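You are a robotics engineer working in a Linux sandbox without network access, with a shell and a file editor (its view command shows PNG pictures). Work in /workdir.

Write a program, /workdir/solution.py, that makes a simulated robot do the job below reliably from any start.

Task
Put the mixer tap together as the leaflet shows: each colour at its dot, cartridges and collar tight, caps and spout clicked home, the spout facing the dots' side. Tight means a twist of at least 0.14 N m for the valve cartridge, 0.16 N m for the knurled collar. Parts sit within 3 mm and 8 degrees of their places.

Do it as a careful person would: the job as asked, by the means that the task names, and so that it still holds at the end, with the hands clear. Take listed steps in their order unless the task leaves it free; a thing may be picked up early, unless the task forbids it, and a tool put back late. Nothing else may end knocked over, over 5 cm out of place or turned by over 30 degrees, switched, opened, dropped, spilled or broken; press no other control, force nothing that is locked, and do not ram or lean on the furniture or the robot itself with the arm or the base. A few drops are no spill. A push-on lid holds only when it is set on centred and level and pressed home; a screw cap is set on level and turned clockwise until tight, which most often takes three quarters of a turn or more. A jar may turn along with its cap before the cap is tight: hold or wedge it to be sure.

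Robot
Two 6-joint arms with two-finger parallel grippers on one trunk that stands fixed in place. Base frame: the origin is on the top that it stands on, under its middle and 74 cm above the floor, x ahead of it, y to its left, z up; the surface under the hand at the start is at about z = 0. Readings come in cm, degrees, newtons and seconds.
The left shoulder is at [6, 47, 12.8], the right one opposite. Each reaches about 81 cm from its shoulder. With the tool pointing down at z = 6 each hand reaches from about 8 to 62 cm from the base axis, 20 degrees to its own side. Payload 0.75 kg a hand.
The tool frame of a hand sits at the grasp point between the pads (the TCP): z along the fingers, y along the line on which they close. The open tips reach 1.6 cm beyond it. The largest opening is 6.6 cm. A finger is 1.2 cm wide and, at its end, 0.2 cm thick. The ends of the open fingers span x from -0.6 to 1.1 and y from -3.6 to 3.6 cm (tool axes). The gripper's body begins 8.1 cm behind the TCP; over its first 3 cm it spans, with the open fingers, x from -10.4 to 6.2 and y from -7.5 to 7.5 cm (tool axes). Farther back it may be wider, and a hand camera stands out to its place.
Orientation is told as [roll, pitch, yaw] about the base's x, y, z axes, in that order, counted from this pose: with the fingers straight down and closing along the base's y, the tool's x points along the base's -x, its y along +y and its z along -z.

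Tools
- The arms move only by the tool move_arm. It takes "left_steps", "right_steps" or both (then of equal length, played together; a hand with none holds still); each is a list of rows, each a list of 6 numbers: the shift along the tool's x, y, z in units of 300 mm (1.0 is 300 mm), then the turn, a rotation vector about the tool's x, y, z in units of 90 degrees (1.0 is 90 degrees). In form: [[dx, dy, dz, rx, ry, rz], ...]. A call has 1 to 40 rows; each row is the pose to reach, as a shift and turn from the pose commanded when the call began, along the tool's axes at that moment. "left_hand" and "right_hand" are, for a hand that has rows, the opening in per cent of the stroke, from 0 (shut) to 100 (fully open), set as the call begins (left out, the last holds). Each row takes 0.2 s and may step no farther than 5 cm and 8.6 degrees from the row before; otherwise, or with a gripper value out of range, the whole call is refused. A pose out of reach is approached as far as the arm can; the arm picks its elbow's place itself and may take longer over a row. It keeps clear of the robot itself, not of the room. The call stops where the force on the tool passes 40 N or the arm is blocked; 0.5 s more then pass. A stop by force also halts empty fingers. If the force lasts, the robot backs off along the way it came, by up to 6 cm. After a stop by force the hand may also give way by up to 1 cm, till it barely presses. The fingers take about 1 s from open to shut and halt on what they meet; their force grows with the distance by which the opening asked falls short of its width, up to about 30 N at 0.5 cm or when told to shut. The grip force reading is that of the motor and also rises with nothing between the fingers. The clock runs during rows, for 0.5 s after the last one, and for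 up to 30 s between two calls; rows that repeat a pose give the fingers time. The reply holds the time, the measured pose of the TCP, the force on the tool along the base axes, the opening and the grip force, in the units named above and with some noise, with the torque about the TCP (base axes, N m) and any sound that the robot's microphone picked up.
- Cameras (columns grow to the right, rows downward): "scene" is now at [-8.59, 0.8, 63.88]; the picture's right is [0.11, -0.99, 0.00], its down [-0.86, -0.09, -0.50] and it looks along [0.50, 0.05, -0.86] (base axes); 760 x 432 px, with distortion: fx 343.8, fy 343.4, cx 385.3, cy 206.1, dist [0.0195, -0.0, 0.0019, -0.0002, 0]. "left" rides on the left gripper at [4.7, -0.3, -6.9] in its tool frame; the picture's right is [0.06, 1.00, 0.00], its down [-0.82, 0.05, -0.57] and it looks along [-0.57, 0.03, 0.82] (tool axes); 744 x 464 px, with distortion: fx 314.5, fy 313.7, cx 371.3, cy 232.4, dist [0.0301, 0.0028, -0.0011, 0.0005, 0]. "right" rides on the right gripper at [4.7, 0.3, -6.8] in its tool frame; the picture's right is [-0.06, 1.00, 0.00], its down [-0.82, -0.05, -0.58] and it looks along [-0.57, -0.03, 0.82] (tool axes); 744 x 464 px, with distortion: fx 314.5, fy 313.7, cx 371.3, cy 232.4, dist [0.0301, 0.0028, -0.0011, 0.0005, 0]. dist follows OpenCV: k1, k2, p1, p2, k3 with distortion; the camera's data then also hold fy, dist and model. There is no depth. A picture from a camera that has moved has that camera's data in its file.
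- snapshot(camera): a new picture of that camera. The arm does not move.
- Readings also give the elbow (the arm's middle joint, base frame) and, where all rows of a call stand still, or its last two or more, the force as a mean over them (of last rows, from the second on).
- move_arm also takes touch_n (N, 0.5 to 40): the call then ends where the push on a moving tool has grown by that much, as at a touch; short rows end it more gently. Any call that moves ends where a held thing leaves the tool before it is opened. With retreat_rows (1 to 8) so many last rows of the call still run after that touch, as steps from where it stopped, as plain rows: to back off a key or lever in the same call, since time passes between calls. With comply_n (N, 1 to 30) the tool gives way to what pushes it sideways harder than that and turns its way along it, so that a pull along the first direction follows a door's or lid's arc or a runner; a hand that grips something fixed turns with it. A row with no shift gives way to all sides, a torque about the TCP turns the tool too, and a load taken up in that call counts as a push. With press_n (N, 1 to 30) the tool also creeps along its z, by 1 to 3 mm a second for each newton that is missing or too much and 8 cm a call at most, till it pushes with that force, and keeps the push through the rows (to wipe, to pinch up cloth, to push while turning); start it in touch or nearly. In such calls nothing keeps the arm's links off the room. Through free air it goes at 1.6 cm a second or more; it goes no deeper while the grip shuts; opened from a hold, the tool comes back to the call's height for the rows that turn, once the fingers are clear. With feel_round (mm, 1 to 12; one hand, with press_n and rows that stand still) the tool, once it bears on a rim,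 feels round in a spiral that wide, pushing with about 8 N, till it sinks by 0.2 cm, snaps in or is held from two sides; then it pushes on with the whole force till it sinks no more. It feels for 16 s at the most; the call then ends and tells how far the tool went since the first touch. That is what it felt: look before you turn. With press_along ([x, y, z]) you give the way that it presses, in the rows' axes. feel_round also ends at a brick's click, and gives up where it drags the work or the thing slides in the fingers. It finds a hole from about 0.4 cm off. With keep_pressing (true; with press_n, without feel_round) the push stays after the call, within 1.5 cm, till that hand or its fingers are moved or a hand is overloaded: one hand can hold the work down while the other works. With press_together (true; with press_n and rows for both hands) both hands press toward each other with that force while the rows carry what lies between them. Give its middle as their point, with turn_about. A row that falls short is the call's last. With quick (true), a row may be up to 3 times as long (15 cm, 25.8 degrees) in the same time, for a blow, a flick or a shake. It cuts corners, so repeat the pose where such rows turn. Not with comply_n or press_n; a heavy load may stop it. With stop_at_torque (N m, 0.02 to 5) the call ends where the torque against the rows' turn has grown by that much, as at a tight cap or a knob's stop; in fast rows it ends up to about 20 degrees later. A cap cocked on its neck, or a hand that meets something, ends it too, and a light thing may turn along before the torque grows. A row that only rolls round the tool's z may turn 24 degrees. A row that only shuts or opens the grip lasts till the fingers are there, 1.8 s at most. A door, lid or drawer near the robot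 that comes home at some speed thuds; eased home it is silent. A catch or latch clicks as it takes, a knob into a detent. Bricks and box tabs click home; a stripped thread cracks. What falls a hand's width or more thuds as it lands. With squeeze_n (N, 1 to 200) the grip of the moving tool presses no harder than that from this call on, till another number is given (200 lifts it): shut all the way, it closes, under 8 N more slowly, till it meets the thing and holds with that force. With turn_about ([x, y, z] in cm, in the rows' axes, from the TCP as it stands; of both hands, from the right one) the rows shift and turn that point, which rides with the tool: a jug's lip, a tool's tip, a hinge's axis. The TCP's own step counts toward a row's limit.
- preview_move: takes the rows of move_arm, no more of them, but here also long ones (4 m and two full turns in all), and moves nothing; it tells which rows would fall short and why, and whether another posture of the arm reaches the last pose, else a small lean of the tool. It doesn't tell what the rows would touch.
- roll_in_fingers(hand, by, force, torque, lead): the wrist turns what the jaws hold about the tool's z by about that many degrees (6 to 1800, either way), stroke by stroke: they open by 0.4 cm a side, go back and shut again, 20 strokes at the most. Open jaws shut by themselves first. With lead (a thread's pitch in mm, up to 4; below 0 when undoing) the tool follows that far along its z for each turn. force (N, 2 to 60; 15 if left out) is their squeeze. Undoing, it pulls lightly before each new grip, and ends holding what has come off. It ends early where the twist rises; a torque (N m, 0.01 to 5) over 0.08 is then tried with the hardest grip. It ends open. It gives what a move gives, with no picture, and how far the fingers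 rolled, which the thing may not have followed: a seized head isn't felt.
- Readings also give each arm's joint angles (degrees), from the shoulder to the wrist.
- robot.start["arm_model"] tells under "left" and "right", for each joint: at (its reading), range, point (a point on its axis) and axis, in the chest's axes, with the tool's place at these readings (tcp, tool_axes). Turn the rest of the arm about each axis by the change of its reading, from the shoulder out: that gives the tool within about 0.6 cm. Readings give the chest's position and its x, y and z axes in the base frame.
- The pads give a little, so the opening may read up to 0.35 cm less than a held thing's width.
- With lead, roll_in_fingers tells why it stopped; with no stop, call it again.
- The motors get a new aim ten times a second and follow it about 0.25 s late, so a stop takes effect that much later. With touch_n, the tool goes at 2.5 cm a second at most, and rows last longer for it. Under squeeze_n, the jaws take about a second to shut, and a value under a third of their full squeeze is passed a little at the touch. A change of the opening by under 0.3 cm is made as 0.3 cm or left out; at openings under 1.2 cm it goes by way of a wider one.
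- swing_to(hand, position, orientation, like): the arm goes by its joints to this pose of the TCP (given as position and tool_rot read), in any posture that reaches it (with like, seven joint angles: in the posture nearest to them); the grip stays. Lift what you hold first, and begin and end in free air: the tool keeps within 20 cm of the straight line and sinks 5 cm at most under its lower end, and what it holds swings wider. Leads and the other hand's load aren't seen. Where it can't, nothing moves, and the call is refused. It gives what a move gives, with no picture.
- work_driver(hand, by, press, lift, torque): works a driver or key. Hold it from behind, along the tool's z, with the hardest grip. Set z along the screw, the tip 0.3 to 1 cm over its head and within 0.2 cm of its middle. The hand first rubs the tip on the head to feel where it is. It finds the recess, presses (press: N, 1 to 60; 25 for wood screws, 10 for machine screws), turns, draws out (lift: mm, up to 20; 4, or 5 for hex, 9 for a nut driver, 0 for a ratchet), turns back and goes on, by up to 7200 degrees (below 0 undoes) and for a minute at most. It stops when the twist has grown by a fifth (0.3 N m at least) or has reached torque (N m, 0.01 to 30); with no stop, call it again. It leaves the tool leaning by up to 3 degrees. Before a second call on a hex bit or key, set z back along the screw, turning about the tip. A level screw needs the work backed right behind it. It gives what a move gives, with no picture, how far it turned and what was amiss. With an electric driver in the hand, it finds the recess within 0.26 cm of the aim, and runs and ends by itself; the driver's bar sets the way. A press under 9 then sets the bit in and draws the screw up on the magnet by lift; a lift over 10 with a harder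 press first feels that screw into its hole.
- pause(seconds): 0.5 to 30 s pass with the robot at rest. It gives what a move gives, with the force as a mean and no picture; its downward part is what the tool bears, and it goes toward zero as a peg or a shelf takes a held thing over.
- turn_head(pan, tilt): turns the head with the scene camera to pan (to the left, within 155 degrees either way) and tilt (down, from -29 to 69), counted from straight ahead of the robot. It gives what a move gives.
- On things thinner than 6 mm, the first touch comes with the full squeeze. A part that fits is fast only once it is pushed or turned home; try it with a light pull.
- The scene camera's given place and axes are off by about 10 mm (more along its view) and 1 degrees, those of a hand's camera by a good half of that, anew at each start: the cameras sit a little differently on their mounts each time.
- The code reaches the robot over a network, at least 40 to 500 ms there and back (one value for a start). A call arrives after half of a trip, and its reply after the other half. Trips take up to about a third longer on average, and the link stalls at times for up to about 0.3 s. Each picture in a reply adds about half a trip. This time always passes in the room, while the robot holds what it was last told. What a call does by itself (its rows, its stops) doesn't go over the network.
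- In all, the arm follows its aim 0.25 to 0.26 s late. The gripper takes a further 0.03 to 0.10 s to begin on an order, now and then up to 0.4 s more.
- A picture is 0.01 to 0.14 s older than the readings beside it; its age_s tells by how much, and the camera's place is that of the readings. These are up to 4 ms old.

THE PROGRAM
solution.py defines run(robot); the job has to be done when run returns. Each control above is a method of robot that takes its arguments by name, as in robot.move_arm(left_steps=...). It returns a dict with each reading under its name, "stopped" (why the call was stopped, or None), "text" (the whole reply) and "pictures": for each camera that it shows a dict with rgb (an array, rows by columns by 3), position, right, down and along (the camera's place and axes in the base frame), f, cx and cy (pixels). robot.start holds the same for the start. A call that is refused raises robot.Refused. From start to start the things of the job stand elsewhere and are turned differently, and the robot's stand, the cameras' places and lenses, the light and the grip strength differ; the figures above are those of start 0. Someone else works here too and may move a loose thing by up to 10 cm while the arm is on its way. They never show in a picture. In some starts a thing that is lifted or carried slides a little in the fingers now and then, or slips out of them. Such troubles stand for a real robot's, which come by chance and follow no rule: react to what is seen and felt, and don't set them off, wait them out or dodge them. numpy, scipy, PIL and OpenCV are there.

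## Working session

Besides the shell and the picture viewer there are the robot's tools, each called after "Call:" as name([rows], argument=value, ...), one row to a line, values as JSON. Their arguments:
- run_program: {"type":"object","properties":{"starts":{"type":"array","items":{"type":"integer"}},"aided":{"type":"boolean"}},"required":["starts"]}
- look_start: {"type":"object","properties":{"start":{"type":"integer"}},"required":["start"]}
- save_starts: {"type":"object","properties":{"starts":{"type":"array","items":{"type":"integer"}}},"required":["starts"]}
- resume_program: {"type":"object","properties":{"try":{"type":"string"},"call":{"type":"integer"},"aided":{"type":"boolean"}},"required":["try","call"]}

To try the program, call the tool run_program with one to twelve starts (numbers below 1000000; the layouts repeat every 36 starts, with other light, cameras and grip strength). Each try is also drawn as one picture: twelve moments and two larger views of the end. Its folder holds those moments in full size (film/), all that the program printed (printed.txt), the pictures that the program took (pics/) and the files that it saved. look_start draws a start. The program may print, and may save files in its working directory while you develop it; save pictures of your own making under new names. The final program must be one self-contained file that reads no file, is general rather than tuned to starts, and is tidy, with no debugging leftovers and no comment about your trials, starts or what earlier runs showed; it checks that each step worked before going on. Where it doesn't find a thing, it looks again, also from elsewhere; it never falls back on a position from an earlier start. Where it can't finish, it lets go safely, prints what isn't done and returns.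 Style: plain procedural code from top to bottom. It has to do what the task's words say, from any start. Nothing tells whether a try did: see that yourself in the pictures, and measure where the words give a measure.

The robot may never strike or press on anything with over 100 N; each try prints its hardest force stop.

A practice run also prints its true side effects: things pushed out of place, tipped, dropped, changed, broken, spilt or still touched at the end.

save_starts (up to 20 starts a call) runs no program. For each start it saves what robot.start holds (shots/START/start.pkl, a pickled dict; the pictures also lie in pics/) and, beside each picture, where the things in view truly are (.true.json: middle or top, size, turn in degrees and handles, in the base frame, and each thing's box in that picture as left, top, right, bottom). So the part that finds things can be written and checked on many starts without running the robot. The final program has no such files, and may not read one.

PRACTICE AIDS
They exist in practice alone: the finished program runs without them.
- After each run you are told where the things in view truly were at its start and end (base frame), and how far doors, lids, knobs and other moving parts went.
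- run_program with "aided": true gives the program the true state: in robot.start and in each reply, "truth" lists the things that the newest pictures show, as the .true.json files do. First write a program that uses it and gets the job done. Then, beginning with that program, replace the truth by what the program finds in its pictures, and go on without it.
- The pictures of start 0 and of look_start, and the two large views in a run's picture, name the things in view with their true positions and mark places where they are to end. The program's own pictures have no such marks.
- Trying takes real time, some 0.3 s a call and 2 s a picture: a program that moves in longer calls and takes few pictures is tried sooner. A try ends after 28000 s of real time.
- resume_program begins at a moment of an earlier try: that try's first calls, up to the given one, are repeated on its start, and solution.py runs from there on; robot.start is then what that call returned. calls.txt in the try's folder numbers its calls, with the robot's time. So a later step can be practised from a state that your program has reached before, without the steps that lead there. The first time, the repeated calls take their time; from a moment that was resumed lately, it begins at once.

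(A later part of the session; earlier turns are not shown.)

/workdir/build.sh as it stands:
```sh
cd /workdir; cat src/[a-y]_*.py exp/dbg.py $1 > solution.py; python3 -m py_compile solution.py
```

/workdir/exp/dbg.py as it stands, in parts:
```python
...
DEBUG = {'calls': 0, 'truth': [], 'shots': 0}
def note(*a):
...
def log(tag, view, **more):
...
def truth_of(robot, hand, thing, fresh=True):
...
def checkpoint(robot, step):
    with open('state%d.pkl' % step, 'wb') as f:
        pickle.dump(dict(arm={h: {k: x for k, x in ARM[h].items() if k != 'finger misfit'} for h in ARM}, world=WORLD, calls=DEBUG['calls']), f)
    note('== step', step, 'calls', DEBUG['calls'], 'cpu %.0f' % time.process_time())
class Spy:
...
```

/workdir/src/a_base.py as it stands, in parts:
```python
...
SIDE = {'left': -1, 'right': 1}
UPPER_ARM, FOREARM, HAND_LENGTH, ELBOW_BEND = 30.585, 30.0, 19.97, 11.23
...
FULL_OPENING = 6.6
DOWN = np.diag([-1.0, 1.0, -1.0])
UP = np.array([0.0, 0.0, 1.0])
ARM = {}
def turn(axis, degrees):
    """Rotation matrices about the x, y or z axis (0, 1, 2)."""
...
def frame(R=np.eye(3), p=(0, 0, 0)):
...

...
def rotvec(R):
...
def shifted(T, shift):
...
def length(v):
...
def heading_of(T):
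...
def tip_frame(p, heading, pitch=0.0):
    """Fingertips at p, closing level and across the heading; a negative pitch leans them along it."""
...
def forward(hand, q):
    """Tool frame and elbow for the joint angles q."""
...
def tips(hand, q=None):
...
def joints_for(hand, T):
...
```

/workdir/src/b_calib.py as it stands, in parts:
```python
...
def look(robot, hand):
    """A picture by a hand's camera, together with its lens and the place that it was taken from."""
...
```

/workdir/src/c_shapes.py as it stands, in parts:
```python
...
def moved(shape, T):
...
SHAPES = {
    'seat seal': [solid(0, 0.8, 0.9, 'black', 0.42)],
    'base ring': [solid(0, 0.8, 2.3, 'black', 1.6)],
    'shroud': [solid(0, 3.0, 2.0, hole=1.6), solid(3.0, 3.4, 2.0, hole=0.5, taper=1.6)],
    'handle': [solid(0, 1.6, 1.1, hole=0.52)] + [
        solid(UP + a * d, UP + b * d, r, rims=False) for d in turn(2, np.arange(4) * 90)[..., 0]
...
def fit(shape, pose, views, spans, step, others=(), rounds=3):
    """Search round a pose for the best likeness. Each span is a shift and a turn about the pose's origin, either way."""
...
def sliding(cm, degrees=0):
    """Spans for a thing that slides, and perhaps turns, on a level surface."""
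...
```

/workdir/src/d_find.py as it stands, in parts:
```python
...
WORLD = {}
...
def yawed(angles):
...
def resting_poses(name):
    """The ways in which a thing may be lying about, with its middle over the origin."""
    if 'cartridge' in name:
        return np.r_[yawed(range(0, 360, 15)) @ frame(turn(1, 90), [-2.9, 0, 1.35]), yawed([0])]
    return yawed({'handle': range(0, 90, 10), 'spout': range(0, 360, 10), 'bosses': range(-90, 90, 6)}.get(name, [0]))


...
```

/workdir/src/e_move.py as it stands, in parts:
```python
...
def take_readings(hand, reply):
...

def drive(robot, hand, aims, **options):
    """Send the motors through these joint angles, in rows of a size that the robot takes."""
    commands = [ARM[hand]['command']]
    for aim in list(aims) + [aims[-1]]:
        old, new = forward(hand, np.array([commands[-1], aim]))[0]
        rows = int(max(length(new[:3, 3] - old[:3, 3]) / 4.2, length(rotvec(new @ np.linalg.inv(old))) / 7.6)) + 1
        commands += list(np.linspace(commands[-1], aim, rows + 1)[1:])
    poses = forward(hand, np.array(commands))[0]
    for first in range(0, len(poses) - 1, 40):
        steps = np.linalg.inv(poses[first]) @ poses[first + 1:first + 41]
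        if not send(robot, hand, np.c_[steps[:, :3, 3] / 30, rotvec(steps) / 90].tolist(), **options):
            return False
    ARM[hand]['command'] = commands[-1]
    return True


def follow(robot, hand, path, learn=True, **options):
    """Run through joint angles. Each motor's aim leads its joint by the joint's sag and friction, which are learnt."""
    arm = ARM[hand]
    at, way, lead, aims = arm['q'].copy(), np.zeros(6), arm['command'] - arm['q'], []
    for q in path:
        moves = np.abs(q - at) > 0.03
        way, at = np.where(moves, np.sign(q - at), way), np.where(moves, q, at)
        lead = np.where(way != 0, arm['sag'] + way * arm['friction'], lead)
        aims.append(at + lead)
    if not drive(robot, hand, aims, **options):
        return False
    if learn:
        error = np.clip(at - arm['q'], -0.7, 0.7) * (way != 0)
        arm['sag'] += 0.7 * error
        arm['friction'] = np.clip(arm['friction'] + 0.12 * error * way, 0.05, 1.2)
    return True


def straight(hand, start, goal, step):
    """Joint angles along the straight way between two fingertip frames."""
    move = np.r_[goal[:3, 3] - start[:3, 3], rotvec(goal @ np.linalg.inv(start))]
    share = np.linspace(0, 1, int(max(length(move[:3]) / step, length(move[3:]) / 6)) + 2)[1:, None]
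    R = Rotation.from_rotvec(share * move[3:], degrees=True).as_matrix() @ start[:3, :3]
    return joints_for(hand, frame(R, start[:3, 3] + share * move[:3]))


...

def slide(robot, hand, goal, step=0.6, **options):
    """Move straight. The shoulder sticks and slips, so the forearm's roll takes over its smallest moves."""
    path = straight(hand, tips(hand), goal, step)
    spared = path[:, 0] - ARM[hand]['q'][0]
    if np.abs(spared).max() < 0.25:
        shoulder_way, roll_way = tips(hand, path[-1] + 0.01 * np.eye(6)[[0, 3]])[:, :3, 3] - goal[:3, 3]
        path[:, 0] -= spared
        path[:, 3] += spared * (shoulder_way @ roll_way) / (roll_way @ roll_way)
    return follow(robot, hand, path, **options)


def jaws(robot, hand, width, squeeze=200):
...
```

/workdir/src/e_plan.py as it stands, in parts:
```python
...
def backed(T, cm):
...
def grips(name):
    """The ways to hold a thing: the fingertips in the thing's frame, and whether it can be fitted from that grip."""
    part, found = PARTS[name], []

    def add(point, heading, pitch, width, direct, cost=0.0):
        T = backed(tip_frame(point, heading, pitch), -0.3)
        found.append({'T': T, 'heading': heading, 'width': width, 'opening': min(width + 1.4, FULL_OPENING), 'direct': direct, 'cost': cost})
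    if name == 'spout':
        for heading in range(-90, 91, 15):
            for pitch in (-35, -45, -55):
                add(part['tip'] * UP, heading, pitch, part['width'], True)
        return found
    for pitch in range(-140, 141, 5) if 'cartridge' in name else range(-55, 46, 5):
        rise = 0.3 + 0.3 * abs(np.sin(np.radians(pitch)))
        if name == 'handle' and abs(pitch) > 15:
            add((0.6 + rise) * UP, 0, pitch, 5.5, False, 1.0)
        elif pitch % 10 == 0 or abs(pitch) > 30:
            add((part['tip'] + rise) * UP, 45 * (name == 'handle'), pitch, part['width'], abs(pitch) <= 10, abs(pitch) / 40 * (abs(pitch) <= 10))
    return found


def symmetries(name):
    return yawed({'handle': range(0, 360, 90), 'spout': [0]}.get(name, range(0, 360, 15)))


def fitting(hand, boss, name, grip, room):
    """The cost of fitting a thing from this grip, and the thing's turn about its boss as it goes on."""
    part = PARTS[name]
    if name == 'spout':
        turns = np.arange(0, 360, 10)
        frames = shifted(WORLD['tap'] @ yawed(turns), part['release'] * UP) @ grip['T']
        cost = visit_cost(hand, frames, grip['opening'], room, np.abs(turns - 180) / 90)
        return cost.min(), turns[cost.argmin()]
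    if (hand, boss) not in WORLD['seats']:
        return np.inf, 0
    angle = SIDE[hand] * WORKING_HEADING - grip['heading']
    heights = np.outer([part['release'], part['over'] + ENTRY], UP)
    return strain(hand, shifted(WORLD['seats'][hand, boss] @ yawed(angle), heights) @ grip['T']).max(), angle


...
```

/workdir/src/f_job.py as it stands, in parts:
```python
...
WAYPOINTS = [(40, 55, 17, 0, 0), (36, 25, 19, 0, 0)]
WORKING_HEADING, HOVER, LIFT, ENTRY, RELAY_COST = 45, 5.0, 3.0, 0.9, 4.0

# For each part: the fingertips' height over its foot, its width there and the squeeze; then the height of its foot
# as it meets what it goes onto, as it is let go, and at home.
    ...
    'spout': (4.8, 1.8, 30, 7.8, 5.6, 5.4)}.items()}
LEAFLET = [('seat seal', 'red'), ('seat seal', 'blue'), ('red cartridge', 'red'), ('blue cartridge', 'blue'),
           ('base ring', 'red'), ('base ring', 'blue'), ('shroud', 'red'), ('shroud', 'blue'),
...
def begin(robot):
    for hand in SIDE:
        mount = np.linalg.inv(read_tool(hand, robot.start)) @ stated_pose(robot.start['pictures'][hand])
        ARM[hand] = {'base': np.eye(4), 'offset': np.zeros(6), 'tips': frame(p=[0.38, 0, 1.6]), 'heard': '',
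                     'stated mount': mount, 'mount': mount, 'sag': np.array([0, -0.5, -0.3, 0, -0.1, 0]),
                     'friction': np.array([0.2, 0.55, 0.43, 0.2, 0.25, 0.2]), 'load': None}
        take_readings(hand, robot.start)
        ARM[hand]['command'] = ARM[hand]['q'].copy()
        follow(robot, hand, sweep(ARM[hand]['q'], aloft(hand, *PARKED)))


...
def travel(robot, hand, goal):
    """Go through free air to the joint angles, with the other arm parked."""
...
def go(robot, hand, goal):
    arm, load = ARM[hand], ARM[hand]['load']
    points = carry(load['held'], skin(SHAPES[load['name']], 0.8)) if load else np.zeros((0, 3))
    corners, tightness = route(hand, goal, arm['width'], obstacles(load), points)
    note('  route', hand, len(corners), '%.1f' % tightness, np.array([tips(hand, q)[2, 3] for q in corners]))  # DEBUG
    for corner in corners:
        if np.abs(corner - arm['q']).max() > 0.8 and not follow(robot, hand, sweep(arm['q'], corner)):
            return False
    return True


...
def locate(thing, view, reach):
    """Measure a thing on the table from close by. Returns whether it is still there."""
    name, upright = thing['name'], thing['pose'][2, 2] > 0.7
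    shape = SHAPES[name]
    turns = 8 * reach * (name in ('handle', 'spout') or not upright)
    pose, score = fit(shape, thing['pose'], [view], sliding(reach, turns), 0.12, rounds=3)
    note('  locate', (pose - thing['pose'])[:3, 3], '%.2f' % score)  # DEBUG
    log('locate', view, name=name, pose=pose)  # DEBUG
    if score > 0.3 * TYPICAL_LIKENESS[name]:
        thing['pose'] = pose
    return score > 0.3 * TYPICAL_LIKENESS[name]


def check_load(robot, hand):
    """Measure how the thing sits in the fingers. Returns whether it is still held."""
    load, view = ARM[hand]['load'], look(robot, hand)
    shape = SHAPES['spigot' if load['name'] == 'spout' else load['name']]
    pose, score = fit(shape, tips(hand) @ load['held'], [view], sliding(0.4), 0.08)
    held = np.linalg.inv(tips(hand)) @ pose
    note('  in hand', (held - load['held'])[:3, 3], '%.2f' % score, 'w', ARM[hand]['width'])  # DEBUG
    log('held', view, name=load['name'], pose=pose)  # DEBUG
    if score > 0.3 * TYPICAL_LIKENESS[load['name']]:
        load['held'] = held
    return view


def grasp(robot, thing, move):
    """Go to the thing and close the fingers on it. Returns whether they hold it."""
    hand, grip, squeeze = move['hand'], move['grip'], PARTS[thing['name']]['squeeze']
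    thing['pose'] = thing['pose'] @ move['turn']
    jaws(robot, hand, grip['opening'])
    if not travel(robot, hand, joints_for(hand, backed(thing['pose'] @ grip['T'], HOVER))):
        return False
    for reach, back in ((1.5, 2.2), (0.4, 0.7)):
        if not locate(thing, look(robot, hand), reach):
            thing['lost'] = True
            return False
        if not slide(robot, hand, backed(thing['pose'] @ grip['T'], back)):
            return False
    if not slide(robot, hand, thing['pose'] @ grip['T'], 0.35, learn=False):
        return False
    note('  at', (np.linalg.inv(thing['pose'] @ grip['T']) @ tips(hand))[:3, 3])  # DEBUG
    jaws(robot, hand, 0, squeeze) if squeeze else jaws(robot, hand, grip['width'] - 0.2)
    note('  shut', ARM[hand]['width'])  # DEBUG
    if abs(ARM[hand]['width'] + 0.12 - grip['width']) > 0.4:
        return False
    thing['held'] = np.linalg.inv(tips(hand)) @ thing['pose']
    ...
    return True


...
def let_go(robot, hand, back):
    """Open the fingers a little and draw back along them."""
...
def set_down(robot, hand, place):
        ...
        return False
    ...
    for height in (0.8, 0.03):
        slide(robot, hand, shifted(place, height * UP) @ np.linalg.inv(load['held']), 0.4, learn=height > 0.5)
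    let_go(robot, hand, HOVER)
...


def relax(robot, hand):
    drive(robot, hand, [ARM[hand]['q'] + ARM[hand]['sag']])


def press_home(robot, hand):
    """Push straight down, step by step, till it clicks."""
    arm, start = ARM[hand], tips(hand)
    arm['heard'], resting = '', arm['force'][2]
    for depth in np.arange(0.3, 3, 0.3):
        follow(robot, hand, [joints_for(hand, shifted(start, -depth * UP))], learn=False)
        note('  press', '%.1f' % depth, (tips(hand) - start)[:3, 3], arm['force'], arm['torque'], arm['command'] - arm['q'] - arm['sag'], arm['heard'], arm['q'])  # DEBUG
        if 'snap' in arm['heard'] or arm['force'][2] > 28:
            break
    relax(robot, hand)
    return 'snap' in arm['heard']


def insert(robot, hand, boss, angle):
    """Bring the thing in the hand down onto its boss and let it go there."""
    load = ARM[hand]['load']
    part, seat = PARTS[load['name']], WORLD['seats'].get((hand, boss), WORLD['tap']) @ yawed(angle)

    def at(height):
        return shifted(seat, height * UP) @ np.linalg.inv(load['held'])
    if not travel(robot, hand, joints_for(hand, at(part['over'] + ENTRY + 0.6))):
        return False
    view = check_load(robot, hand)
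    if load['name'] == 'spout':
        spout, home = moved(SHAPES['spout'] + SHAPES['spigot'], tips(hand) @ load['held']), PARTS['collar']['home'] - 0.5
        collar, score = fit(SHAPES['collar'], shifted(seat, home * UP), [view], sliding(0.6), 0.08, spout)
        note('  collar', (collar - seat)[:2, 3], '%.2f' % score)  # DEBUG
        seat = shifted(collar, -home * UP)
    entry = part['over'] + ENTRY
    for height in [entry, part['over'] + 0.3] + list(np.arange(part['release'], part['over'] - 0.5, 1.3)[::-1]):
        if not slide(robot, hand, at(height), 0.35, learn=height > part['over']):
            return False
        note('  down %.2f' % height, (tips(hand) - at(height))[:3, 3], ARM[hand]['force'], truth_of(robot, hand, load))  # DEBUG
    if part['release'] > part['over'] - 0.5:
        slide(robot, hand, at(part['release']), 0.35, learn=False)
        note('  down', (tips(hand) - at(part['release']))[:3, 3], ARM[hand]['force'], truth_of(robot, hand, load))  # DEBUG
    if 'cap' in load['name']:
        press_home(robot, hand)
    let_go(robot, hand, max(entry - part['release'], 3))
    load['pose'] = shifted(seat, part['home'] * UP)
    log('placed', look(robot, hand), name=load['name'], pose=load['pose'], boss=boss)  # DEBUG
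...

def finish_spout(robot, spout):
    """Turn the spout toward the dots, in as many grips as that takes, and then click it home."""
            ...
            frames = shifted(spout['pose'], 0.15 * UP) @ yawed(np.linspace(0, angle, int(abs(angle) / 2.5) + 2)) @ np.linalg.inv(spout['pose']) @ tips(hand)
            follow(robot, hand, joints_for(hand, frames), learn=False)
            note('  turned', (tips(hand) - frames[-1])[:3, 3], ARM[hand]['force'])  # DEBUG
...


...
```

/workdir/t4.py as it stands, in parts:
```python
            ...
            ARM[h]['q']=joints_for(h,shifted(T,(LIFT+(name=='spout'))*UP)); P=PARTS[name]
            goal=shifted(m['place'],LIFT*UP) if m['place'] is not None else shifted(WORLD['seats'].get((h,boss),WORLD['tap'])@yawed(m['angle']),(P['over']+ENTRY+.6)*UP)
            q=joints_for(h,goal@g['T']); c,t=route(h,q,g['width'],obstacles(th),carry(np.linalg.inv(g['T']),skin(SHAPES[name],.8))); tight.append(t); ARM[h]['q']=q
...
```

```bash
cd /workdir; python3 - <<'E'
import re
p='src/e_move.py'; s=open(p).read()
a=s.index('def follow('); b=s.index('def straight(')
s=s[:a]+'''def leads(q):
    """How far each motor's aim has to lead its joint: by the sag under the arm's weight, and either way by the friction."""
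    upper, fore = np.sin(np.radians([q[1] + ELBOW_BEND, q[1] + q[2]]))
    return (np.array([0, -0.84 * upper - 0.62 * fore, -0.44 * fore, 0, -0.07, 0]),
            np.array([0.14, 0.5 + 0.5 * abs(upper), 0.43, 0.08, 0.15, 0.15]))


def follow(robot, hand, path):
    """Bring the joints through these angles, and leave them at ease, so that they don't creep on."""
    at, way, aims = ARM[hand]['q'].copy(), np.zeros(6), []
    for q in path:
        moves = np.abs(q - at) > 0.09
        way, at = np.where(moves, np.sign(q - at), way), np.where(moves, q, at)
        sag, friction = leads(at)
        aims.append(at + sag + way * friction)
    q0 = ARM[hand]['q']  # DEBUG
    done = drive(robot, hand, aims + [aims[-1]] * 2 + [at + sag])
    DEBUG.setdefault('moves', []).append((hand, q0, at, way, ARM[hand]['q'], len(path), ARM[hand]['load'] and ARM[hand]['load']['name'], DEBUG['calls']))  # DEBUG
    return done


def anchor(robot, hand):
    """Rows count from the commanded pose, which can't be read; a swing to where the hand is makes it known."""
    arm = ARM[hand]
    arm['command'], arm['adrift'] = arm['q'] + leads(arm['q'])[0], False
    T = forward(hand, arm['command'])[0]
    orientation = Rotation.from_matrix(T[:3, :3] @ DOWN).as_euler('xyz', degrees=True)
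    take_readings(hand, robot.swing_to(hand=hand, position=T[:3, 3].tolist(), orientation=orientation.tolist(),
                                       like=np.insert(arm['command'], 2, 0).tolist()))


'''+s[b:]
s=s.replace('''        ARM[hand]['command'] = ARM[hand]['q'].copy()
        return False''','''        ARM[hand].update(command=ARM[hand]['q'].copy(), adrift=True)
        return False''')
s=s.replace("def drive(robot, hand, aims, **options):","def drive(robot, hand, aims):").replace("for aim in list(aims) + [aims[-1]]:","for aim in aims:").replace("rotvec(steps) / 90].tolist(), **options)","rotvec(steps) / 90].tolist())")
s=s.replace("def slide(robot, hand, goal, step=0.6, **options):","def slide(robot, hand, goal, step=0.6):").replace("The shoulder sticks and slips, so the forearm's roll takes over its smallest moves.","The forearm's roll is finer than the shoulder, so it takes over the shoulder's smallest moves.")
s=s.replace('''    return follow(robot, hand, path, **options)
''','''    return follow(robot, hand, path)


def settle(robot, hand, goal, within):
    """Move straight, and again if need be, till the fingertips are that close to the goal as seen from above."""
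    for _ in range(5):
        if not slide(robot, hand, goal, 0.5):
            return False
        if length((tips(hand) - goal)[:2, 3]) < within:
            break
    return True


def lower(robot, hand, goal):
    """Move down gently. Returns whether nothing held the hand up."""
    return slide(robot, hand, goal, 0.3) and (tips(hand) - goal)[2, 3] < 0.28


def relax(robot, hand):
    drive(robot, hand, [ARM[hand]['q'] + leads(ARM[hand]['q'])[0]])
''')
open(p,'w').write(s)

p='src/e_plan.py'; s=open(p).read()
a=s.index("    def add(point, heading"); b=s.index("    for pitch in range(-140")
s=s[:a]+'''    def add(point, heading, pitch, width, direct, cost=0.0, bite=0.3, spread=1.4):
        found.append({'T': backed(tip_frame(point, heading, pitch), -bite), 'heading': heading, 'width': width,
                      'opening': min(width + spread, FULL_OPENING), 'direct': direct, 'cost': cost})
    if name == 'spout':
        for heading in range(-90, 91, 15):
            for pitch in (-35, -45, -55):
                add(part['tip'] * UP, heading, pitch, part['width'], True, bite=1.4)
        return found
'''+s[b:]
s=s.replace('''        elif pitch % 10 == 0 or abs(pitch) > 30:
            add((part['tip'] + rise) * UP, 45 * (name == 'handle'), pitch, part['width'], abs(pitch) <= 10, abs(pitch) / 40 * (abs(pitch) <= 10))
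''','''        elif pitch % 10 == 0 or abs(pitch) > 30:
            point, direct = (part['tip'] + rise) * UP, abs(pitch) <= 10
            if name == 'spout seal' and direct:
                for side in (-1, 1):
                    add(point + [0, 1.08 * side, 0], 0, pitch, 0.3, True, abs(pitch) / 20, spread=0.95)
            else:
                add(point, 45 * (name == 'handle'), pitch, part['width'], direct, abs(pitch) / 40 * direct)
''')
s=s.replace("part['over'] + ENTRY], UP)","part['rims'][0] + ENTRY], UP)")
open(p,'w').write(s)

p='src/d_find.py'; s=open(p).read()
s=s.replace('''    return yawed({'handle': range(0, 90, 10), 'spout': range(0, 360, 10), 'bosses': range(-90, 90, 6)}.get(name, [0]))''',
'''    if name == 'spout':
        return yawed(range(0, 360, 10)) @ frame(turn(1, 3), [-0.07, 0, 0])
    return yawed({'handle': range(0, 90, 10), 'bosses': range(-90, 90, 6)}.get(name, [0]))''')
open(p,'w').write(s)

p='src/f_job.py'; s=open(p).read()
a=s.index("# For each part:"); b=s.index("LEAFLET = ")
s=s[:a]+'''# For each part: the fingertips' height over its foot, its width there and the squeeze; then the heights of its foot
# as it passes each rim of what it goes onto, as it is let go, and at home.
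PARTS = {name: dict(zip(('tip', 'width', 'squeeze', 'rims', 'release', 'home'), values)) for name, values in {
    'seat seal': (0.42, 1.8, 5, [6.4], 6.15, 4.4),
    'red cartridge': (1.35, 2.7, 20, [6.4], 5.75, 5.7), 'blue cartridge': (1.35, 2.7, 20, [6.4], 5.75, 5.7),
    'base ring': (0.27, 4.6, 10, [11.0, 7.6, 6.4], 4.6, 4.4), 'shroud': (2.0, 4.0, 12, [11.0, 8.0, 6.4], 5.4, 5.2),
    'handle': (0.9, 2.2, 15, [11.0], 8.75, 8.6),
    'red cap': (0.4, 1.8, 25, [11.0], 10.45, 10.4), 'blue cap': (0.4, 1.8, 25, [11.0], 10.45, 10.4),
    'strainer': (0.42, 2.5, 8, [7.4], 7.15, 4.4), 'bush': (0.9, 2.5, 8, [7.4], 6.65, 5.2),
    'spout seal': (0.42, 2.5, 8, [7.4], 7.15, 6.6), 'collar': (0.6, 4.4, 15, [7.4], 6.75, 6.7),
    'spout': (5.3, 1.8, 30, [7.8], 5.6, 5.4)}.items()}
PECKS = np.concatenate([radius * turn(2, np.arange(count) * 360 / count)[..., 0] for radius, count in ((0, 1), (0.16, 6), (0.32, 9))])
'''+s[b:]
s=s.replace("""'stated mount': mount, 'mount': mount, 'sag': np.array([0, -0.5, -0.3, 0, -0.1, 0]),
                     'friction': np.array([0.2, 0.55, 0.43, 0.2, 0.25, 0.2]), 'load': None}""","""'stated mount': mount, 'mount': mount, 'load': None}""")
s=s.replace("""        ARM[hand]['command'] = ARM[hand]['q'].copy()
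        follow(robot""","""        anchor(robot, hand)
        follow(robot""")
s=s.replace("""    arm, load = ARM[hand], ARM[hand]['load']
    points =""","""    arm, load = ARM[hand], ARM[hand]['load']
    if arm['adrift']:
        anchor(robot, hand)
    points =""")
s=s.replace("""    pose, score = fit(shape, thing['pose'], [view], sliding(reach, turns), 0.12, rounds=3)
""","""    spans = np.array(sliding(reach, turns), float)
    if name == 'spout':
        spans[:2, :3] = np.cross(view['T'][:3, 2], UP) * reach, 0.3 * UP
    pose, score = fit(shape, thing['pose'], [view], spans, 0.12, rounds=3)
""")
s=s.replace("""    pose, score = fit(shape, tips(hand) @ load['held'], [view], sliding(0.4), 0.08)""","""    pose, score = fit(shape, tips(hand) @ load['held'], [view], sliding(0.4) + [[0, 0, 0.3, 0, 0, 0]] * (load['name'] == 'spout'), 0.08)""")
s=s.replace("""    if not slide(robot, hand, thing['pose'] @ grip['T'], 0.35, learn=False):
        return False
    note('  at', (np.linalg.inv(thing['pose'] @ grip['T']) @ tips(hand))[:3, 3])  # DEBUG
    jaws(robot, hand, 0, squeeze) if squeeze else jaws(robot, hand, grip['width'] - 0.2)
""","""    if not lower(robot, hand, thing['pose'] @ grip['T']):
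        return False
    note('  at', (np.linalg.inv(thing['pose'] @ grip['T']) @ tips(hand))[:3, 3])  # DEBUG
    jaws(robot, hand, 0, squeeze if grip['width'] < 2 or thing['name'] != 'spout seal' else 2)
""")
s=s.replace("""        if not slide(robot, hand, backed(thing['pose'] @ grip['T'], back)):""","""        if not settle(robot, hand, backed(thing['pose'] @ grip['T'], back), 0.1 * back + 0.03):""")
s=s.replace("@ np.linalg.inv(load['held']), 0.4, learn=height > 0.5)","@ np.linalg.inv(load['held']), 0.4)")
a=s.index("def relax("); b=s.index("def finish_spout(")
s=s[:a]+'''def press_home(robot, hand):
    """Push straight down, step by step, till it clicks."""
    arm, start = ARM[hand], tips(hand)
    arm['heard'] = ''
    for depth in np.arange(0.3, 3.5, 0.3):
        q = joints_for(hand, shifted(start, -depth * UP))
        drive(robot, hand, [q + leads(q)[0]] * 2)
        note('  press', '%.1f' % depth, (tips(hand) - start)[:3, 3], arm['force'], arm['torque'], arm['heard'])  # DEBUG
        if 'snap' in arm['heard'] or arm['force'][2] > 28:
            break
    relax(robot, hand)
    return 'snap' in arm['heard']


def insert(robot, hand, boss, angle):
    """Bring the thing in the hand down onto its boss, feeling for the way past each rim, and let it go there."""
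    load = ARM[hand]['load']
    part, seat = PARTS[load['name']], WORLD['seats'].get((hand, boss), WORLD['tap']) @ yawed(angle)

    def at(height, offset=0):
        return shifted(seat, height * UP + offset) @ np.linalg.inv(load['held'])
    if not travel(robot, hand, joints_for(hand, at(part['rims'][0] + ENTRY))):
        return False
    view = check_load(robot, hand)
    if load['name'] == 'spout':
        spout, home = moved(SHAPES['spout'] + SHAPES['spigot'], tips(hand) @ load['held']), PARTS['collar']['home'] - 0.5
        collar, score = fit(SHAPES['collar'], shifted(seat, home * UP), [view], sliding(0.6), 0.08, spout)
        note('  collar', (collar - seat)[:2, 3], '%.2f' % score)  # DEBUG
        seat = shifted(collar, -home * UP)
    for rim in part['rims']:
        depth = max(rim - 0.55, part['release'])
        for offset in PECKS:
            if not settle(robot, hand, at(rim + 0.35, offset), 0.05):
                return False
            above = (tips(hand) - at(rim + 0.35, offset))[:3, 3]  # DEBUG
            passed = lower(robot, hand, at(depth, offset))
            note('  down %.2f' % depth, offset[:2], above, (tips(hand) - at(depth, offset))[:3, 3], ARM[hand]['force'])  # DEBUG
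            if passed:
                break
        else:
            return False
        seat = shifted(seat, (tips(hand) - at(depth))[:3, 3] * [1, 1, 0])
    if depth > part['release']:
        lower(robot, hand, at(part['release']))
        note('  down', (tips(hand) - at(part['release']))[:3, 3], ARM[hand]['force'])  # DEBUG
    if 'cap' in load['name']:
        press_home(robot, hand)
    let_go(robot, hand, max(part['rims'][0] + ENTRY - part['release'], 3))
    load['pose'] = shifted(seat, part['home'] * UP)
    log('placed', look(robot, hand), name=load['name'], pose=load['pose'], boss=boss)  # DEBUG
    note('  placed', truth_of(robot, hand, load, False))  # DEBUG
    return True


def tighten(robot, hand, thing, boss):
    """Screw a thing down by quarter turns of the wrist, till the twist shows in two grips running that it is tight."""
    arm, seat, part = ARM[hand], WORLD['seats'][hand, boss], PARTS[thing['name']]
    heading = heading_of(seat) + SIDE[hand] * 90 + 45
    hold = tip_frame(seat[:3, 3] + 6.9 * UP, heading) @ frame(p=arm['tips'][:3, 3] * [1, 1, 0])
    roll, turned, tight = np.eye(6)[5] * SIDE[hand], 0, 0
    jaws(robot, hand, part['width'] + 0.9)
    travel(robot, hand, joints_for(hand, backed(hold, 3.5)))
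    settle(robot, hand, backed(hold, 2), 0.1)
    twists = []  # DEBUG
    while turned < 1800 and tight < 2:
        settle(robot, hand, hold, 0.15)
        jaws(robot, hand, 0, 19 if thing['name'] == 'collar' else 25)
        twists.append('w%.2f z%.2f' % (arm['width'], tips(hand)[2, 3] - hold[2, 3]))  # DEBUG
        start, step = arm['command'], 90 if turned < 900 else 15 if tight else 30
        for angle in range(step, 91, step):
            drive(robot, hand, [start + angle * roll] * 2)
            turned, twist = turned + step, arm['torque'][2]
            twists.append('%.2f' % twist)  # DEBUG
            if twist >= 0.25:
                break
        tight = (tight + 1) * (twist >= 0.25)
        drive(robot, hand, [arm['command'] - 15 * max(twist - 0.05, 0) * roll])
        jaws(robot, hand, part['width'] + 0.8)
        drive(robot, hand, [start])
    slide(robot, hand, backed(tips(hand), 4.5))
    thing['pose'] = shifted(thing['pose'], -0.5 * UP)
    note('  screwed', turned, ' '.join(twists))  # DEBUG
    log('screwed', look(robot, hand), name=thing['name'], pose=thing['pose'], boss=boss)  # DEBUG
    note('  placed', truth_of(robot, hand, thing, False))  # DEBUG
    return tight == 2


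'''+s[b:]
s=s.replace("follow(robot, hand, joints_for(hand, frames), learn=False)","follow(robot, hand, joints_for(hand, frames))")
s=s.replace("WORKING_HEADING, HOVER, LIFT, ENTRY, RELAY_COST = 45, 5.0, 3.0, 0.9, 4.0","WORKING_HEADING, HOVER, LIFT, ENTRY, RELAY_COST = 45, 5.0, 3.0, 1.4, 4.0")
open(p,'w').write(s)
p='exp/dbg.py'; s=open(p).read()
s=s.replace("world=WORLD, calls=DEBUG['calls']), f)","world=WORLD, calls=DEBUG['calls']), f)\n    pickle.dump(DEBUG.get('moves'), open('moves.pkl', 'wb'))")
open(p,'w').write(s)
E
grep -n "learn\|\['over'\]\|\['sag'\]" src/*.py t4.py; sed -i "s/P\['over'\]+ENTRY+.6/P['rims'][0]+ENTRY/" t4.py; sh build.sh; grep -n "'spout'" src/d_find.py src/e_plan.py | cut -c1-200
```

```text
t4.py:22:            goal=shifted(m['place'],LIFT*UP) if m['place'] is not None else shifted(WORLD['seats'].get((h,boss),WORLD['tap'])@yawed(m['angle']),(P['over']+ENTRY+.6)*UP)
src/d_find.py:11:                    'bush': 0.65, 'spout': 0.4}
src/d_find.py:34:    shape = SHAPES['stand' if name == 'spout' else name]
src/d_find.py:51:    if name == 'spout':
src/d_find.py:60:    if name in ('handle', 'spout'):
src/e_plan.py:31:              for thing in WORLD['things'] if thing['name'] == 'spout']
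src/e_plan.py:133:    if name == 'spout':
src/e_plan.py:153:    return yawed({'handle': range(0, 360, 90), 'spout': [0]}.get(name, range(0, 360, 15)))
src/e_plan.py:159:    if name == 'spout':
src/e_plan.py:206:        if name == 'spout' or min([move['cost'] for move in moves], default=np.inf) < RELAY_COST:
src/e_plan.py:224:        for grip in grips('spout'):
```

Call:
run_program(starts=[0,15,1,2,3,6], aided=true)

```text
start 0: the program ran to its end; ended at 1977 s after 967 calls; force stops 0; side effects: none; picture: runs/037_start0/film.png
truly, at the start (base frame, cm): seat seal middle [18.2, 21.3, 0.4], turned 157.0 degrees; base ring middle [32.9, 22.3, 0.4], turned 90.0 degrees; valve shroud middle [44.1, -3.7, 1.7], turned -103.0 degrees; cross handle middle [23.8, 29.4, 0.8], turned 92.0 degrees; seat seal middle [26.8, -14.3, 0.4], turned -156.0 degrees; base ring middle [16.7, -35.6, 0.4], turned -61.0 degrees; valve shroud middle [13.2, -2.5, 1.7], turned 75.0 degrees; cross handle middle [11.0, -12.7, 0.8], turned 168.0 degrees; flow strainer middle [13.9, 18.3, 0.4], turned -99.0 degrees; spout bush middle [48.9, -38.7, 0.7], turned -160.0 degrees; spout seal middle [29.9, 47.1, 0.4], turned -31.0 degrees; valve cartridge middle [44.5, 16.8, 1.4], turned 87.0 degrees; index cap middle [34.5, -28.8, 0.6], turned -41.0 degrees; valve cartridge middle [52.7, 33.7, 1.4], turned -101.0 degrees; index cap middle [24.6, 4.2, 0.6], turned -70.0 degrees; knurled collar middle [31.9, 33.9, 0.9], turned -108.0 degrees
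truly, at the end (base frame, cm): base ring middle [34.4, 10.5, 4.8], turned 90.0 degrees; valve shroud middle [34.4, -4.5, 6.9], turned -103.0 degrees; cross handle middle [34.5, 10.5, 9.4], turned 90.0 degrees; base ring middle [34.4, -4.5, 4.8], turned -61.0 degrees; valve shroud middle [34.4, 10.5, 6.9], turned 30.0 degrees; cross handle middle [34.5, -4.5, 9.4], turned -91.0 degrees; flow strainer middle [34.6, 3.0, 4.8], turned -115.0 degrees; spout bush middle [34.6, 3.1, 5.9], turned -90.0 degrees; spout seal middle [34.5, 3.0, 7.0], turned -76.0 degrees; index cap middle [34.5, 10.5, 11.0], turned 63.0 degrees; index cap middle [34.5, -4.5, 10.9], turned 174.0 degrees; knurled collar middle [34.5, 3.0, 7.1], turned 179.0 degrees; tap spout middle [7.0, 0.0, 1.2], turned 28.0 degrees
Not done, from this step on: spout at the middle boss

start 15: the program ran to its end; ended at 1781 s after 988 calls; force stops 0; side effects: none; picture: runs/037_start15/film.png
truly, at the start (base frame, cm): seat seal middle [31.4, 32.5, 0.4], turned -173.0 degrees; base ring middle [45.2, 4.9, 0.4], turned -2.0 degrees; valve shroud middle [22.5, 47.7, 1.7], turned -82.0 degrees; cross handle middle [52.9, 42.8, 0.8], turned -1.0 degrees; seat seal middle [26.9, -13.6, 0.4], turned 121.0 degrees; base ring middle [23.9, 1.8, 0.4], turned 42.0 degrees; valve shroud middle [14.1, 2.3, 1.7], turned -150.0 degrees; cross handle middle [16.4, -34.5, 0.8], turned 34.0 degrees; flow strainer middle [21.5, 32.0, 0.4], turned -24.0 degrees; spout bush middle [50.0, -28.5, 0.7], turned -136.0 degrees; spout seal middle [25.8, 26.3, 0.4], turned -73.0 degrees; valve cartridge middle [39.5, 23.6, 2.9], turned -92.0 degrees; index cap middle [33.3, -19.7, 0.6], turned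 -4.0 degrees; valve cartridge middle [49.8, 24.8, 1.4], turned 107.0 degrees; index cap middle [7.8, 9.8, 0.6], turned 135.0 degrees; knurled collar middle [40.4, 31.3, 0.9], turned -73.0 degrees
truly, at the end (base frame, cm): base ring middle [34.5, 10.6, 4.8], turned 0.0 degrees; valve shroud middle [34.5, 10.5, 6.9], turned -114.0 degrees; cross handle middle [34.5, 10.5, 9.4], turned -32.0 degrees; base ring middle [34.5, -4.5, 4.8], turned 72.0 degrees; valve shroud middle [34.5, -4.5, 6.9], turned -90.0 degrees; cross handle middle [34.5, -4.4, 9.4], turned 0.0 degrees; flow strainer middle [34.5, 3.1, 4.8], turned -21.0 degrees; spout bush middle [34.4, 3.1, 5.9], turned 179.0 degrees; spout seal middle [34.6, 2.9, 7.0], turned -90.0 degrees; index cap middle [34.5, 10.5, 11.0], turned 0.0 degrees; index cap middle [34.5, -4.5, 11.0], turned -166.0 degrees; knurled collar middle [34.5, 3.0, 7.1], turned -177.0 degrees; tap spout middle [28.6, 4.4, 5.4], turned 151.0 degrees
Not done, from this step on: spout at the middle boss

start 1: the program ran to its end; ended at 1341 s after 743 calls; force stops 0; side effects: none; picture: runs/037_start1/film.png
truly, at the start (base frame, cm): seat seal middle [13.8, 26.6, 0.4], turned 27.0 degrees; base ring middle [26.1, 37.1, 0.4], turned 127.0 degrees; valve shroud middle [7.6, 10.5, 1.7], turned 115.0 degrees; cross handle middle [26.0, 29.2, 0.8], turned 90.0 degrees; seat seal middle [17.5, -23.0, 0.4], turned 62.0 degrees; base ring middle [17.2, -1.9, 0.4], turned 167.0 degrees; valve shroud middle [40.2, -17.2, 1.7], turned -117.0 degrees; cross handle middle [49.8, -29.3, 0.8], turned 85.0 degrees; flow strainer middle [38.0, 36.8, 0.4], turned 150.0 degrees; spout bush middle [39.8, -41.7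, 0.7], turned 63.0 degrees; spout seal middle [33.2, 28.8, 0.4], turned -150.0 degrees; valve cartridge middle [39.9, 9.8, 1.4], turned 63.0 degrees; index cap middle [21.9, -12.0, 0.6], turned -13.0 degrees; valve cartridge middle [34.5, 18.4, 1.4], turned -78.0 degrees; index cap middle [17.1, 5.8, 0.6], turned 148.0 degrees; knurled collar middle [23.8, 16.8, 0.9], turned -22.0 degrees
truly, at the end (base frame, cm): base ring middle [29.5, 5.5, 4.8], turned 120.0 degrees; valve shroud middle [29.6, 5.5, 6.9], turned -59.0 degrees; cross handle middle [29.5, 5.5, 9.4], turned 90.0 degrees; base ring middle [29.5, -9.5, 4.8], turned -150.0 degrees; valve shroud middle [29.5, -9.6, 6.9], turned -161.0 degrees; cross handle middle [49.8, -29.3, 0.8], turned 85.0 degrees; flow strainer middle [38.0, 36.8, 0.4], turned 150.0 degrees; spout bush middle [39.8, -41.7, 0.7], turned 63.0 degrees; spout seal middle [33.2, 28.8, 0.4], turned -150.0 degrees; valve cartridge middle [29.5, 5.5, 8.1], turned -66.0 degrees; index cap middle [21.9, -12.0, 0.6], turned -13.0 degrees; valve cartridge middle [29.5, -9.5, 8.1], turned 64.0 degrees; index cap middle [17.1, 5.8, 0.6], turned 148.0 degrees; knurled collar middle [23.8, 16.8, 0.9], turned -22.0 degrees; tap spout middle [40.0, -28.5, 7.7], turned 0.0 degrees
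Not done, from this step on: handle at the blue boss

start 2: the program ran to its end; ended at 243 s after 121 calls; force stops 0; side effects: none; picture: runs/037_start2/film.png
truly, at the start (base frame, cm): seat seal middle [25.8, 6.0, 0.4], turned -113.0 degrees; base ring middle [21.3, 14.2, 0.4], turned -25.0 degrees; valve shroud middle [14.6, 32.4, 1.7], turned 8.0 degrees; cross handle middle [37.3, 48.8, 0.8], turned -95.0 degrees; seat seal middle [21.9, -1.6, 0.4], turned 43.0 degrees; base ring middle [11.8, 4.9, 0.4], turned -149.0 degrees; valve shroud middle [49.4, -7.3, 1.7], turned 20.0 degrees; cross handle middle [26.9, -15.8, 0.8], turned -41.0 degrees; flow strainer middle [20.0, 21.3, 0.4], turned -161.0 degrees; spout bush middle [26.4, -2.9, 0.7], turned 4.0 degrees; spout seal middle [38.3, 28.6, 0.4], turned 12.0 degrees; valve cartridge middle [49.1, 28.8, 1.4], turned -107.0 degrees; index cap middle [14.2, -8.9, 0.6], turned 90.0 degrees; valve cartridge middle [55.0, 41.1, 1.4], turned 22.0 degrees; index cap middle [31.4, 22.0, 0.6], turned -12.0 degrees; knurled collar middle [24.3, 30.6, 0.9], turned 114.0 degrees
truly, at the end (base frame, cm): seat seal middle [34.5, 10.6, 4.8], turned -154.0 degrees; base ring middle [21.3, 14.2, 0.4], turned -25.0 degrees; valve shroud middle [14.6, 32.4, 1.7], turned 8.0 degrees; cross handle middle [37.3, 48.8, 0.8], turned -95.0 degrees; seat seal middle [34.4, -4.5, 4.8], turned 66.0 degrees; base ring middle [11.8, 4.9, 0.4], turned -149.0 degrees; valve shroud middle [49.4, -7.3, 1.7], turned 20.0 degrees; cross handle middle [26.9, -15.8, 0.8], turned -41.0 degrees; flow strainer middle [20.0, 21.3, 0.4], turned -161.0 degrees; spout bush middle [26.4, -2.9, 0.7], turned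 4.0 degrees; spout seal middle [38.3, 28.6, 0.4], turned 12.0 degrees; valve cartridge middle [49.1, 28.8, 1.4], turned -107.0 degrees; index cap middle [14.2, -8.9, 0.6], turned 90.0 degrees; valve cartridge middle [55.0, 41.1, 1.4], turned 22.0 degrees; index cap middle [31.4, 22.0, 0.6], turned -12.0 degrees; knurled collar middle [24.3, 30.6, 0.9], turned 114.0 degrees
Not done, from this step on: red cartridge at the red boss

start 3: the program ran to its end; ended at 1976 s after 1070 calls; force stops 0; side effects: none; picture: runs/037_start3/film.png
truly, at the start (base frame, cm): seat seal middle [17.6, 12.7, 0.4], turned -127.0 degrees; base ring middle [8.1, 30.8, 0.4], turned 179.0 degrees; valve shroud middle [54.3, 33.6, 1.7], turned 74.0 degrees; cross handle middle [22.3, 20.5, 0.8], turned 82.0 degrees; seat seal middle [15.8, 19.2, 0.4], turned -2.0 degrees; base ring middle [21.2, -30.9, 0.4], turned 109.0 degrees; valve shroud middle [1.4, -25.5, 1.7], turned 16.0 degrees; cross handle middle [35.9, -14.6, 0.8], turned 136.0 degrees; flow strainer middle [43.8, -9.3, 0.4], turned -63.0 degrees; spout bush middle [37.4, -27.0, 0.7], turned 8.0 degrees; spout seal middle [26.6, 33.4, 0.4], turned 107.0 degrees; valve cartridge middle [48.5, 21.5, 1.4], turned -65.0 degrees; index cap middle [18.2, -18.0, 0.6], turned -5.0 degrees; valve cartridge middle [39.3, 40.9, 1.4], turned 72.0 degrees; index cap middle [43.9, 15.8, 0.6], turned -150.0 degrees; knurled collar middle [31.1, 27.1, 0.9], turned -69.0 degrees
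truly, at the end (base frame, cm): base ring middle [34.4, 10.6, 4.8], turned 180.0 degrees; valve shroud middle [34.5, 10.6, 6.9], turned 33.0 degrees; cross handle middle [34.6, 10.5, 9.4], turned -11.0 degrees; base ring middle [34.4, -4.5, 4.8], turned 159.0 degrees; valve shroud middle [34.4, -4.5, 6.9], turned 159.0 degrees; cross handle middle [34.5, -4.5, 9.4], turned -13.0 degrees; spout bush middle [34.4, 3.1, 5.9], turned -59.0 degrees; spout seal middle [34.6, 3.0, 7.0], turned 90.0 degrees; index cap middle [34.5, 10.5, 11.0], turned 27.0 degrees; index cap middle [34.7, -4.3, 11.2], turned 122.0 degrees; knurled collar middle [34.5, 3.0, 7.1], turned -180.0 degrees; tap spout middle [31.9, 7.0, 7.8], turned -160.0 degrees
Not done, from this step on: spout at the middle boss

start 6: the program ran to its end; ended at 1786 s after 1017 calls; force stops 0; side effects: none; picture: runs/037_start6/film.png
truly, at the start (base frame, cm): seat seal middle [14.9, 4.5, 0.4], turned -93.0 degrees; base ring middle [21.8, 41.6, 0.4], turned -54.0 degrees; valve shroud middle [51.1, 42.6, 1.7], turned -102.0 degrees; cross handle middle [36.7, 47.2, 0.8], turned -89.0 degrees; seat seal middle [11.2, -8.2, 0.4], turned -156.0 degrees; base ring middle [54.4, -29.6, 0.4], turned -170.0 degrees; valve shroud middle [46.7, -8.0, 1.7], turned -141.0 degrees; cross handle middle [10.3, -29.6, 0.8], turned -75.0 degrees; flow strainer middle [23.5, 19.9, 0.4], turned -87.0 degrees; spout bush middle [44.2, 15.8, 0.7], turned 31.0 degrees; spout seal middle [20.4, 26.1, 0.4], turned -137.0 degrees; valve cartridge middle [36.9, 24.1, 1.4], turned 22.0 degrees; index cap middle [26.9, -17.8, 0.6], turned -58.0 degrees; valve cartridge middle [50.0, 34.0, 1.4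], turned 49.0 degrees; index cap middle [29.3, 30.0, 0.6], turned -9.0 degrees; knurled collar middle [37.7, 36.3, 0.9], turned -76.0 degrees
truly, at the end (base frame, cm): base ring middle [34.4, 10.5, 4.8], turned -101.0 degrees; valve shroud middle [34.6, 10.5, 6.9], turned -152.0 degrees; cross handle middle [34.5, 10.5, 9.4], turned -98.0 degrees; base ring middle [34.5, -4.5, 4.8], turned -60.0 degrees; valve shroud middle [34.4, -4.5, 6.9], turned -142.0 degrees; cross handle middle [34.5, -4.5, 9.4], turned -90.0 degrees; spout bush middle [34.4, 3.1, 5.7], turned 60.0 degrees; spout seal middle [34.4, 3.1, 6.9], turned -123.0 degrees; index cap middle [34.5, 10.5, 10.9], turned 0.0 degrees; index cap middle [34.5, -4.5, 10.9], turned -65.0 degrees; knurled collar middle [34.5, 3.0, 7.1], turned 83.0 degrees; tap spout middle [29.9, 5.9, 5.0], turned 171.0 degrees
Not done, from this step on: spout at the middle boss
```

```bash
cd /workdir; cat > an.py <<'E'
import sys,glob,re,numpy as np
HOME={'seat seal':4.8,'red cartridge':8.1,'blue cartridge':8.1,'base ring':4.8,'shroud':6.9,'handle':9.4,'red cap':11.0,'blue cap':11.0,'strainer':4.8,'bush':5.9,'spout seal':7.0,'collar':7.1}
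def vec(s): return [np.array(x.replace(',',' ').split(),float) for x in re.findall(r'\[([-\d., e]+)\]',s)]
for d in sorted(glob.glob(f'runs/{sys.argv[1]}*')):
    steps=open(d+'/notes.txt').read().split('== step'); o=[]
    for st in steps[1:]:
        L=st.splitlines(); n=int(L[0].split()[0]); names=[k for k in list(HOME)+['spout'] for l in L[1:2] if l.startswith(k)]
        if not names: continue
        name=names[0]; f=[]
        pecks=[l for l in L if re.match(r'  down \d',l) and np.abs(vec(l)[0]).max()>0]
        if pecks: f.append('pecks%d'%len(pecks))
        for k in ('FAILED','STOP','found again','pop','thud','relay'): 
            if k in st and not (k=='relay' and st.count(k)<2): f.append(k+str(st.count(k)))
        for l in L:
            if l.startswith('  in hand') and np.abs(vec(l)[0]).max()>.2: f.append('shift%s'%vec(l)[0])
            if l.startswith('  screwed') and not 1000<int(l.split()[1])<1200: f.append('turned'+l.split()[1])
        if ('cap' in name or name=='spout') and 'snap' not in st: f.append('NOSNAP')
        P=[l for l in L if l.startswith('  placed') and vec(l)]
        if P and name in HOME:
            z=vec(P[-1])[0][2]; t=float(P[-1].split('tilt')[1].split()[0])
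            if abs(z-HOME[name])>.12 or t>4: f.append('Z%.1f/t%d'%(z,t))
        if f: o.append('%d:%s %s'%(n,name[:2]+name[-3:],','.join(f)))
    print(d[5:],steps[-1].splitlines()[0],'|',' | '.join(o),'|',open(d+'/printed.txt').read()[-300:].strip())
E
python3 an.py 037
```

```text
037_start0  16 calls 896 cpu 69 | 0:seeal Z5.1/t26 | 3:bldge relay2,shift[-0.17 -0.    0.24] | 4:baing shift[ 0.21  0.01 -0.  ] | 10:recap NOSNAP | 14:speal shift[ 0.16 -0.48 -0.  ],shift[ 0.57 -0.01  0.  ] | 16:spout shift[-0.05  0.    0.23],shift[-0.22  0.15  0.1 ],NOSNAP | Not done, from this step on: spout at the middle boss
037_start1  9 calls 742 cpu 70 | 2:redge relay2,turned1245 | 3:bldge relay2,shift[-0.27 -0.03  0.38] | 4:baing pecks14,shift[-0.24  0.01 -0.  ] | 6:shoud pecks1,FAILED4,STOP1,found again1 | Not done, from this step on: handle at the blue boss
037_start15  16 calls 916 cpu 67 | 3:bldge shift[-0.27  0.05  0.38] | 10:recap NOSNAP | 11:blcap NOSNAP | 14:speal shift[-0.13  0.25 -0.  ],shift[ 0.43  0.1  -0.  ],Z7.2/t27 | 15:colar pecks1 | 16:spout shift[-0.02 -0.24  0.21],NOSNAP | Not done, from this step on: spout at the middle boss
037_start2  2 calls 120 cpu 43 |  | Not done, from this step on: red cartridge at the red boss
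037_start3  16 calls 978 cpu 69 | 3:bldge relay2,shift[-0.3   0.    0.36] | 11:blcap pecks3,NOSNAP,Z11.2/t34 | 14:speal shift[0.14 0.47 0.  ],shift[0.41 0.09 0.  ],Z7.2/t15 | 16:spout pecks3,shift[ 0.07 -0.14 -0.4 ],NOSNAP | Not done, from this step on: spout at the middle boss
037_start6  16 calls 942 cpu 65 | 2:redge shift[-0.23 -0.    0.23],turned1305 | 3:bldge shift[-0.28  0.03  0.4 ] | 4:baing FAILED1,STOP1 | 9:hadle pecks1 | 10:recap pecks1 | 13:buush pecks1,Z7.5/t29 | 14:speal FAILED1,found again1,shift[-0.11  0.44 -0.02],shift[ 0.5  -0.01  0.09],Z7.3/t54 | 15:colar turned1305 | 16:spout shift[ 0.06 -0.05 -0.5 ],NOSNAP | Not done, from this step on: spout at the middle boss
```

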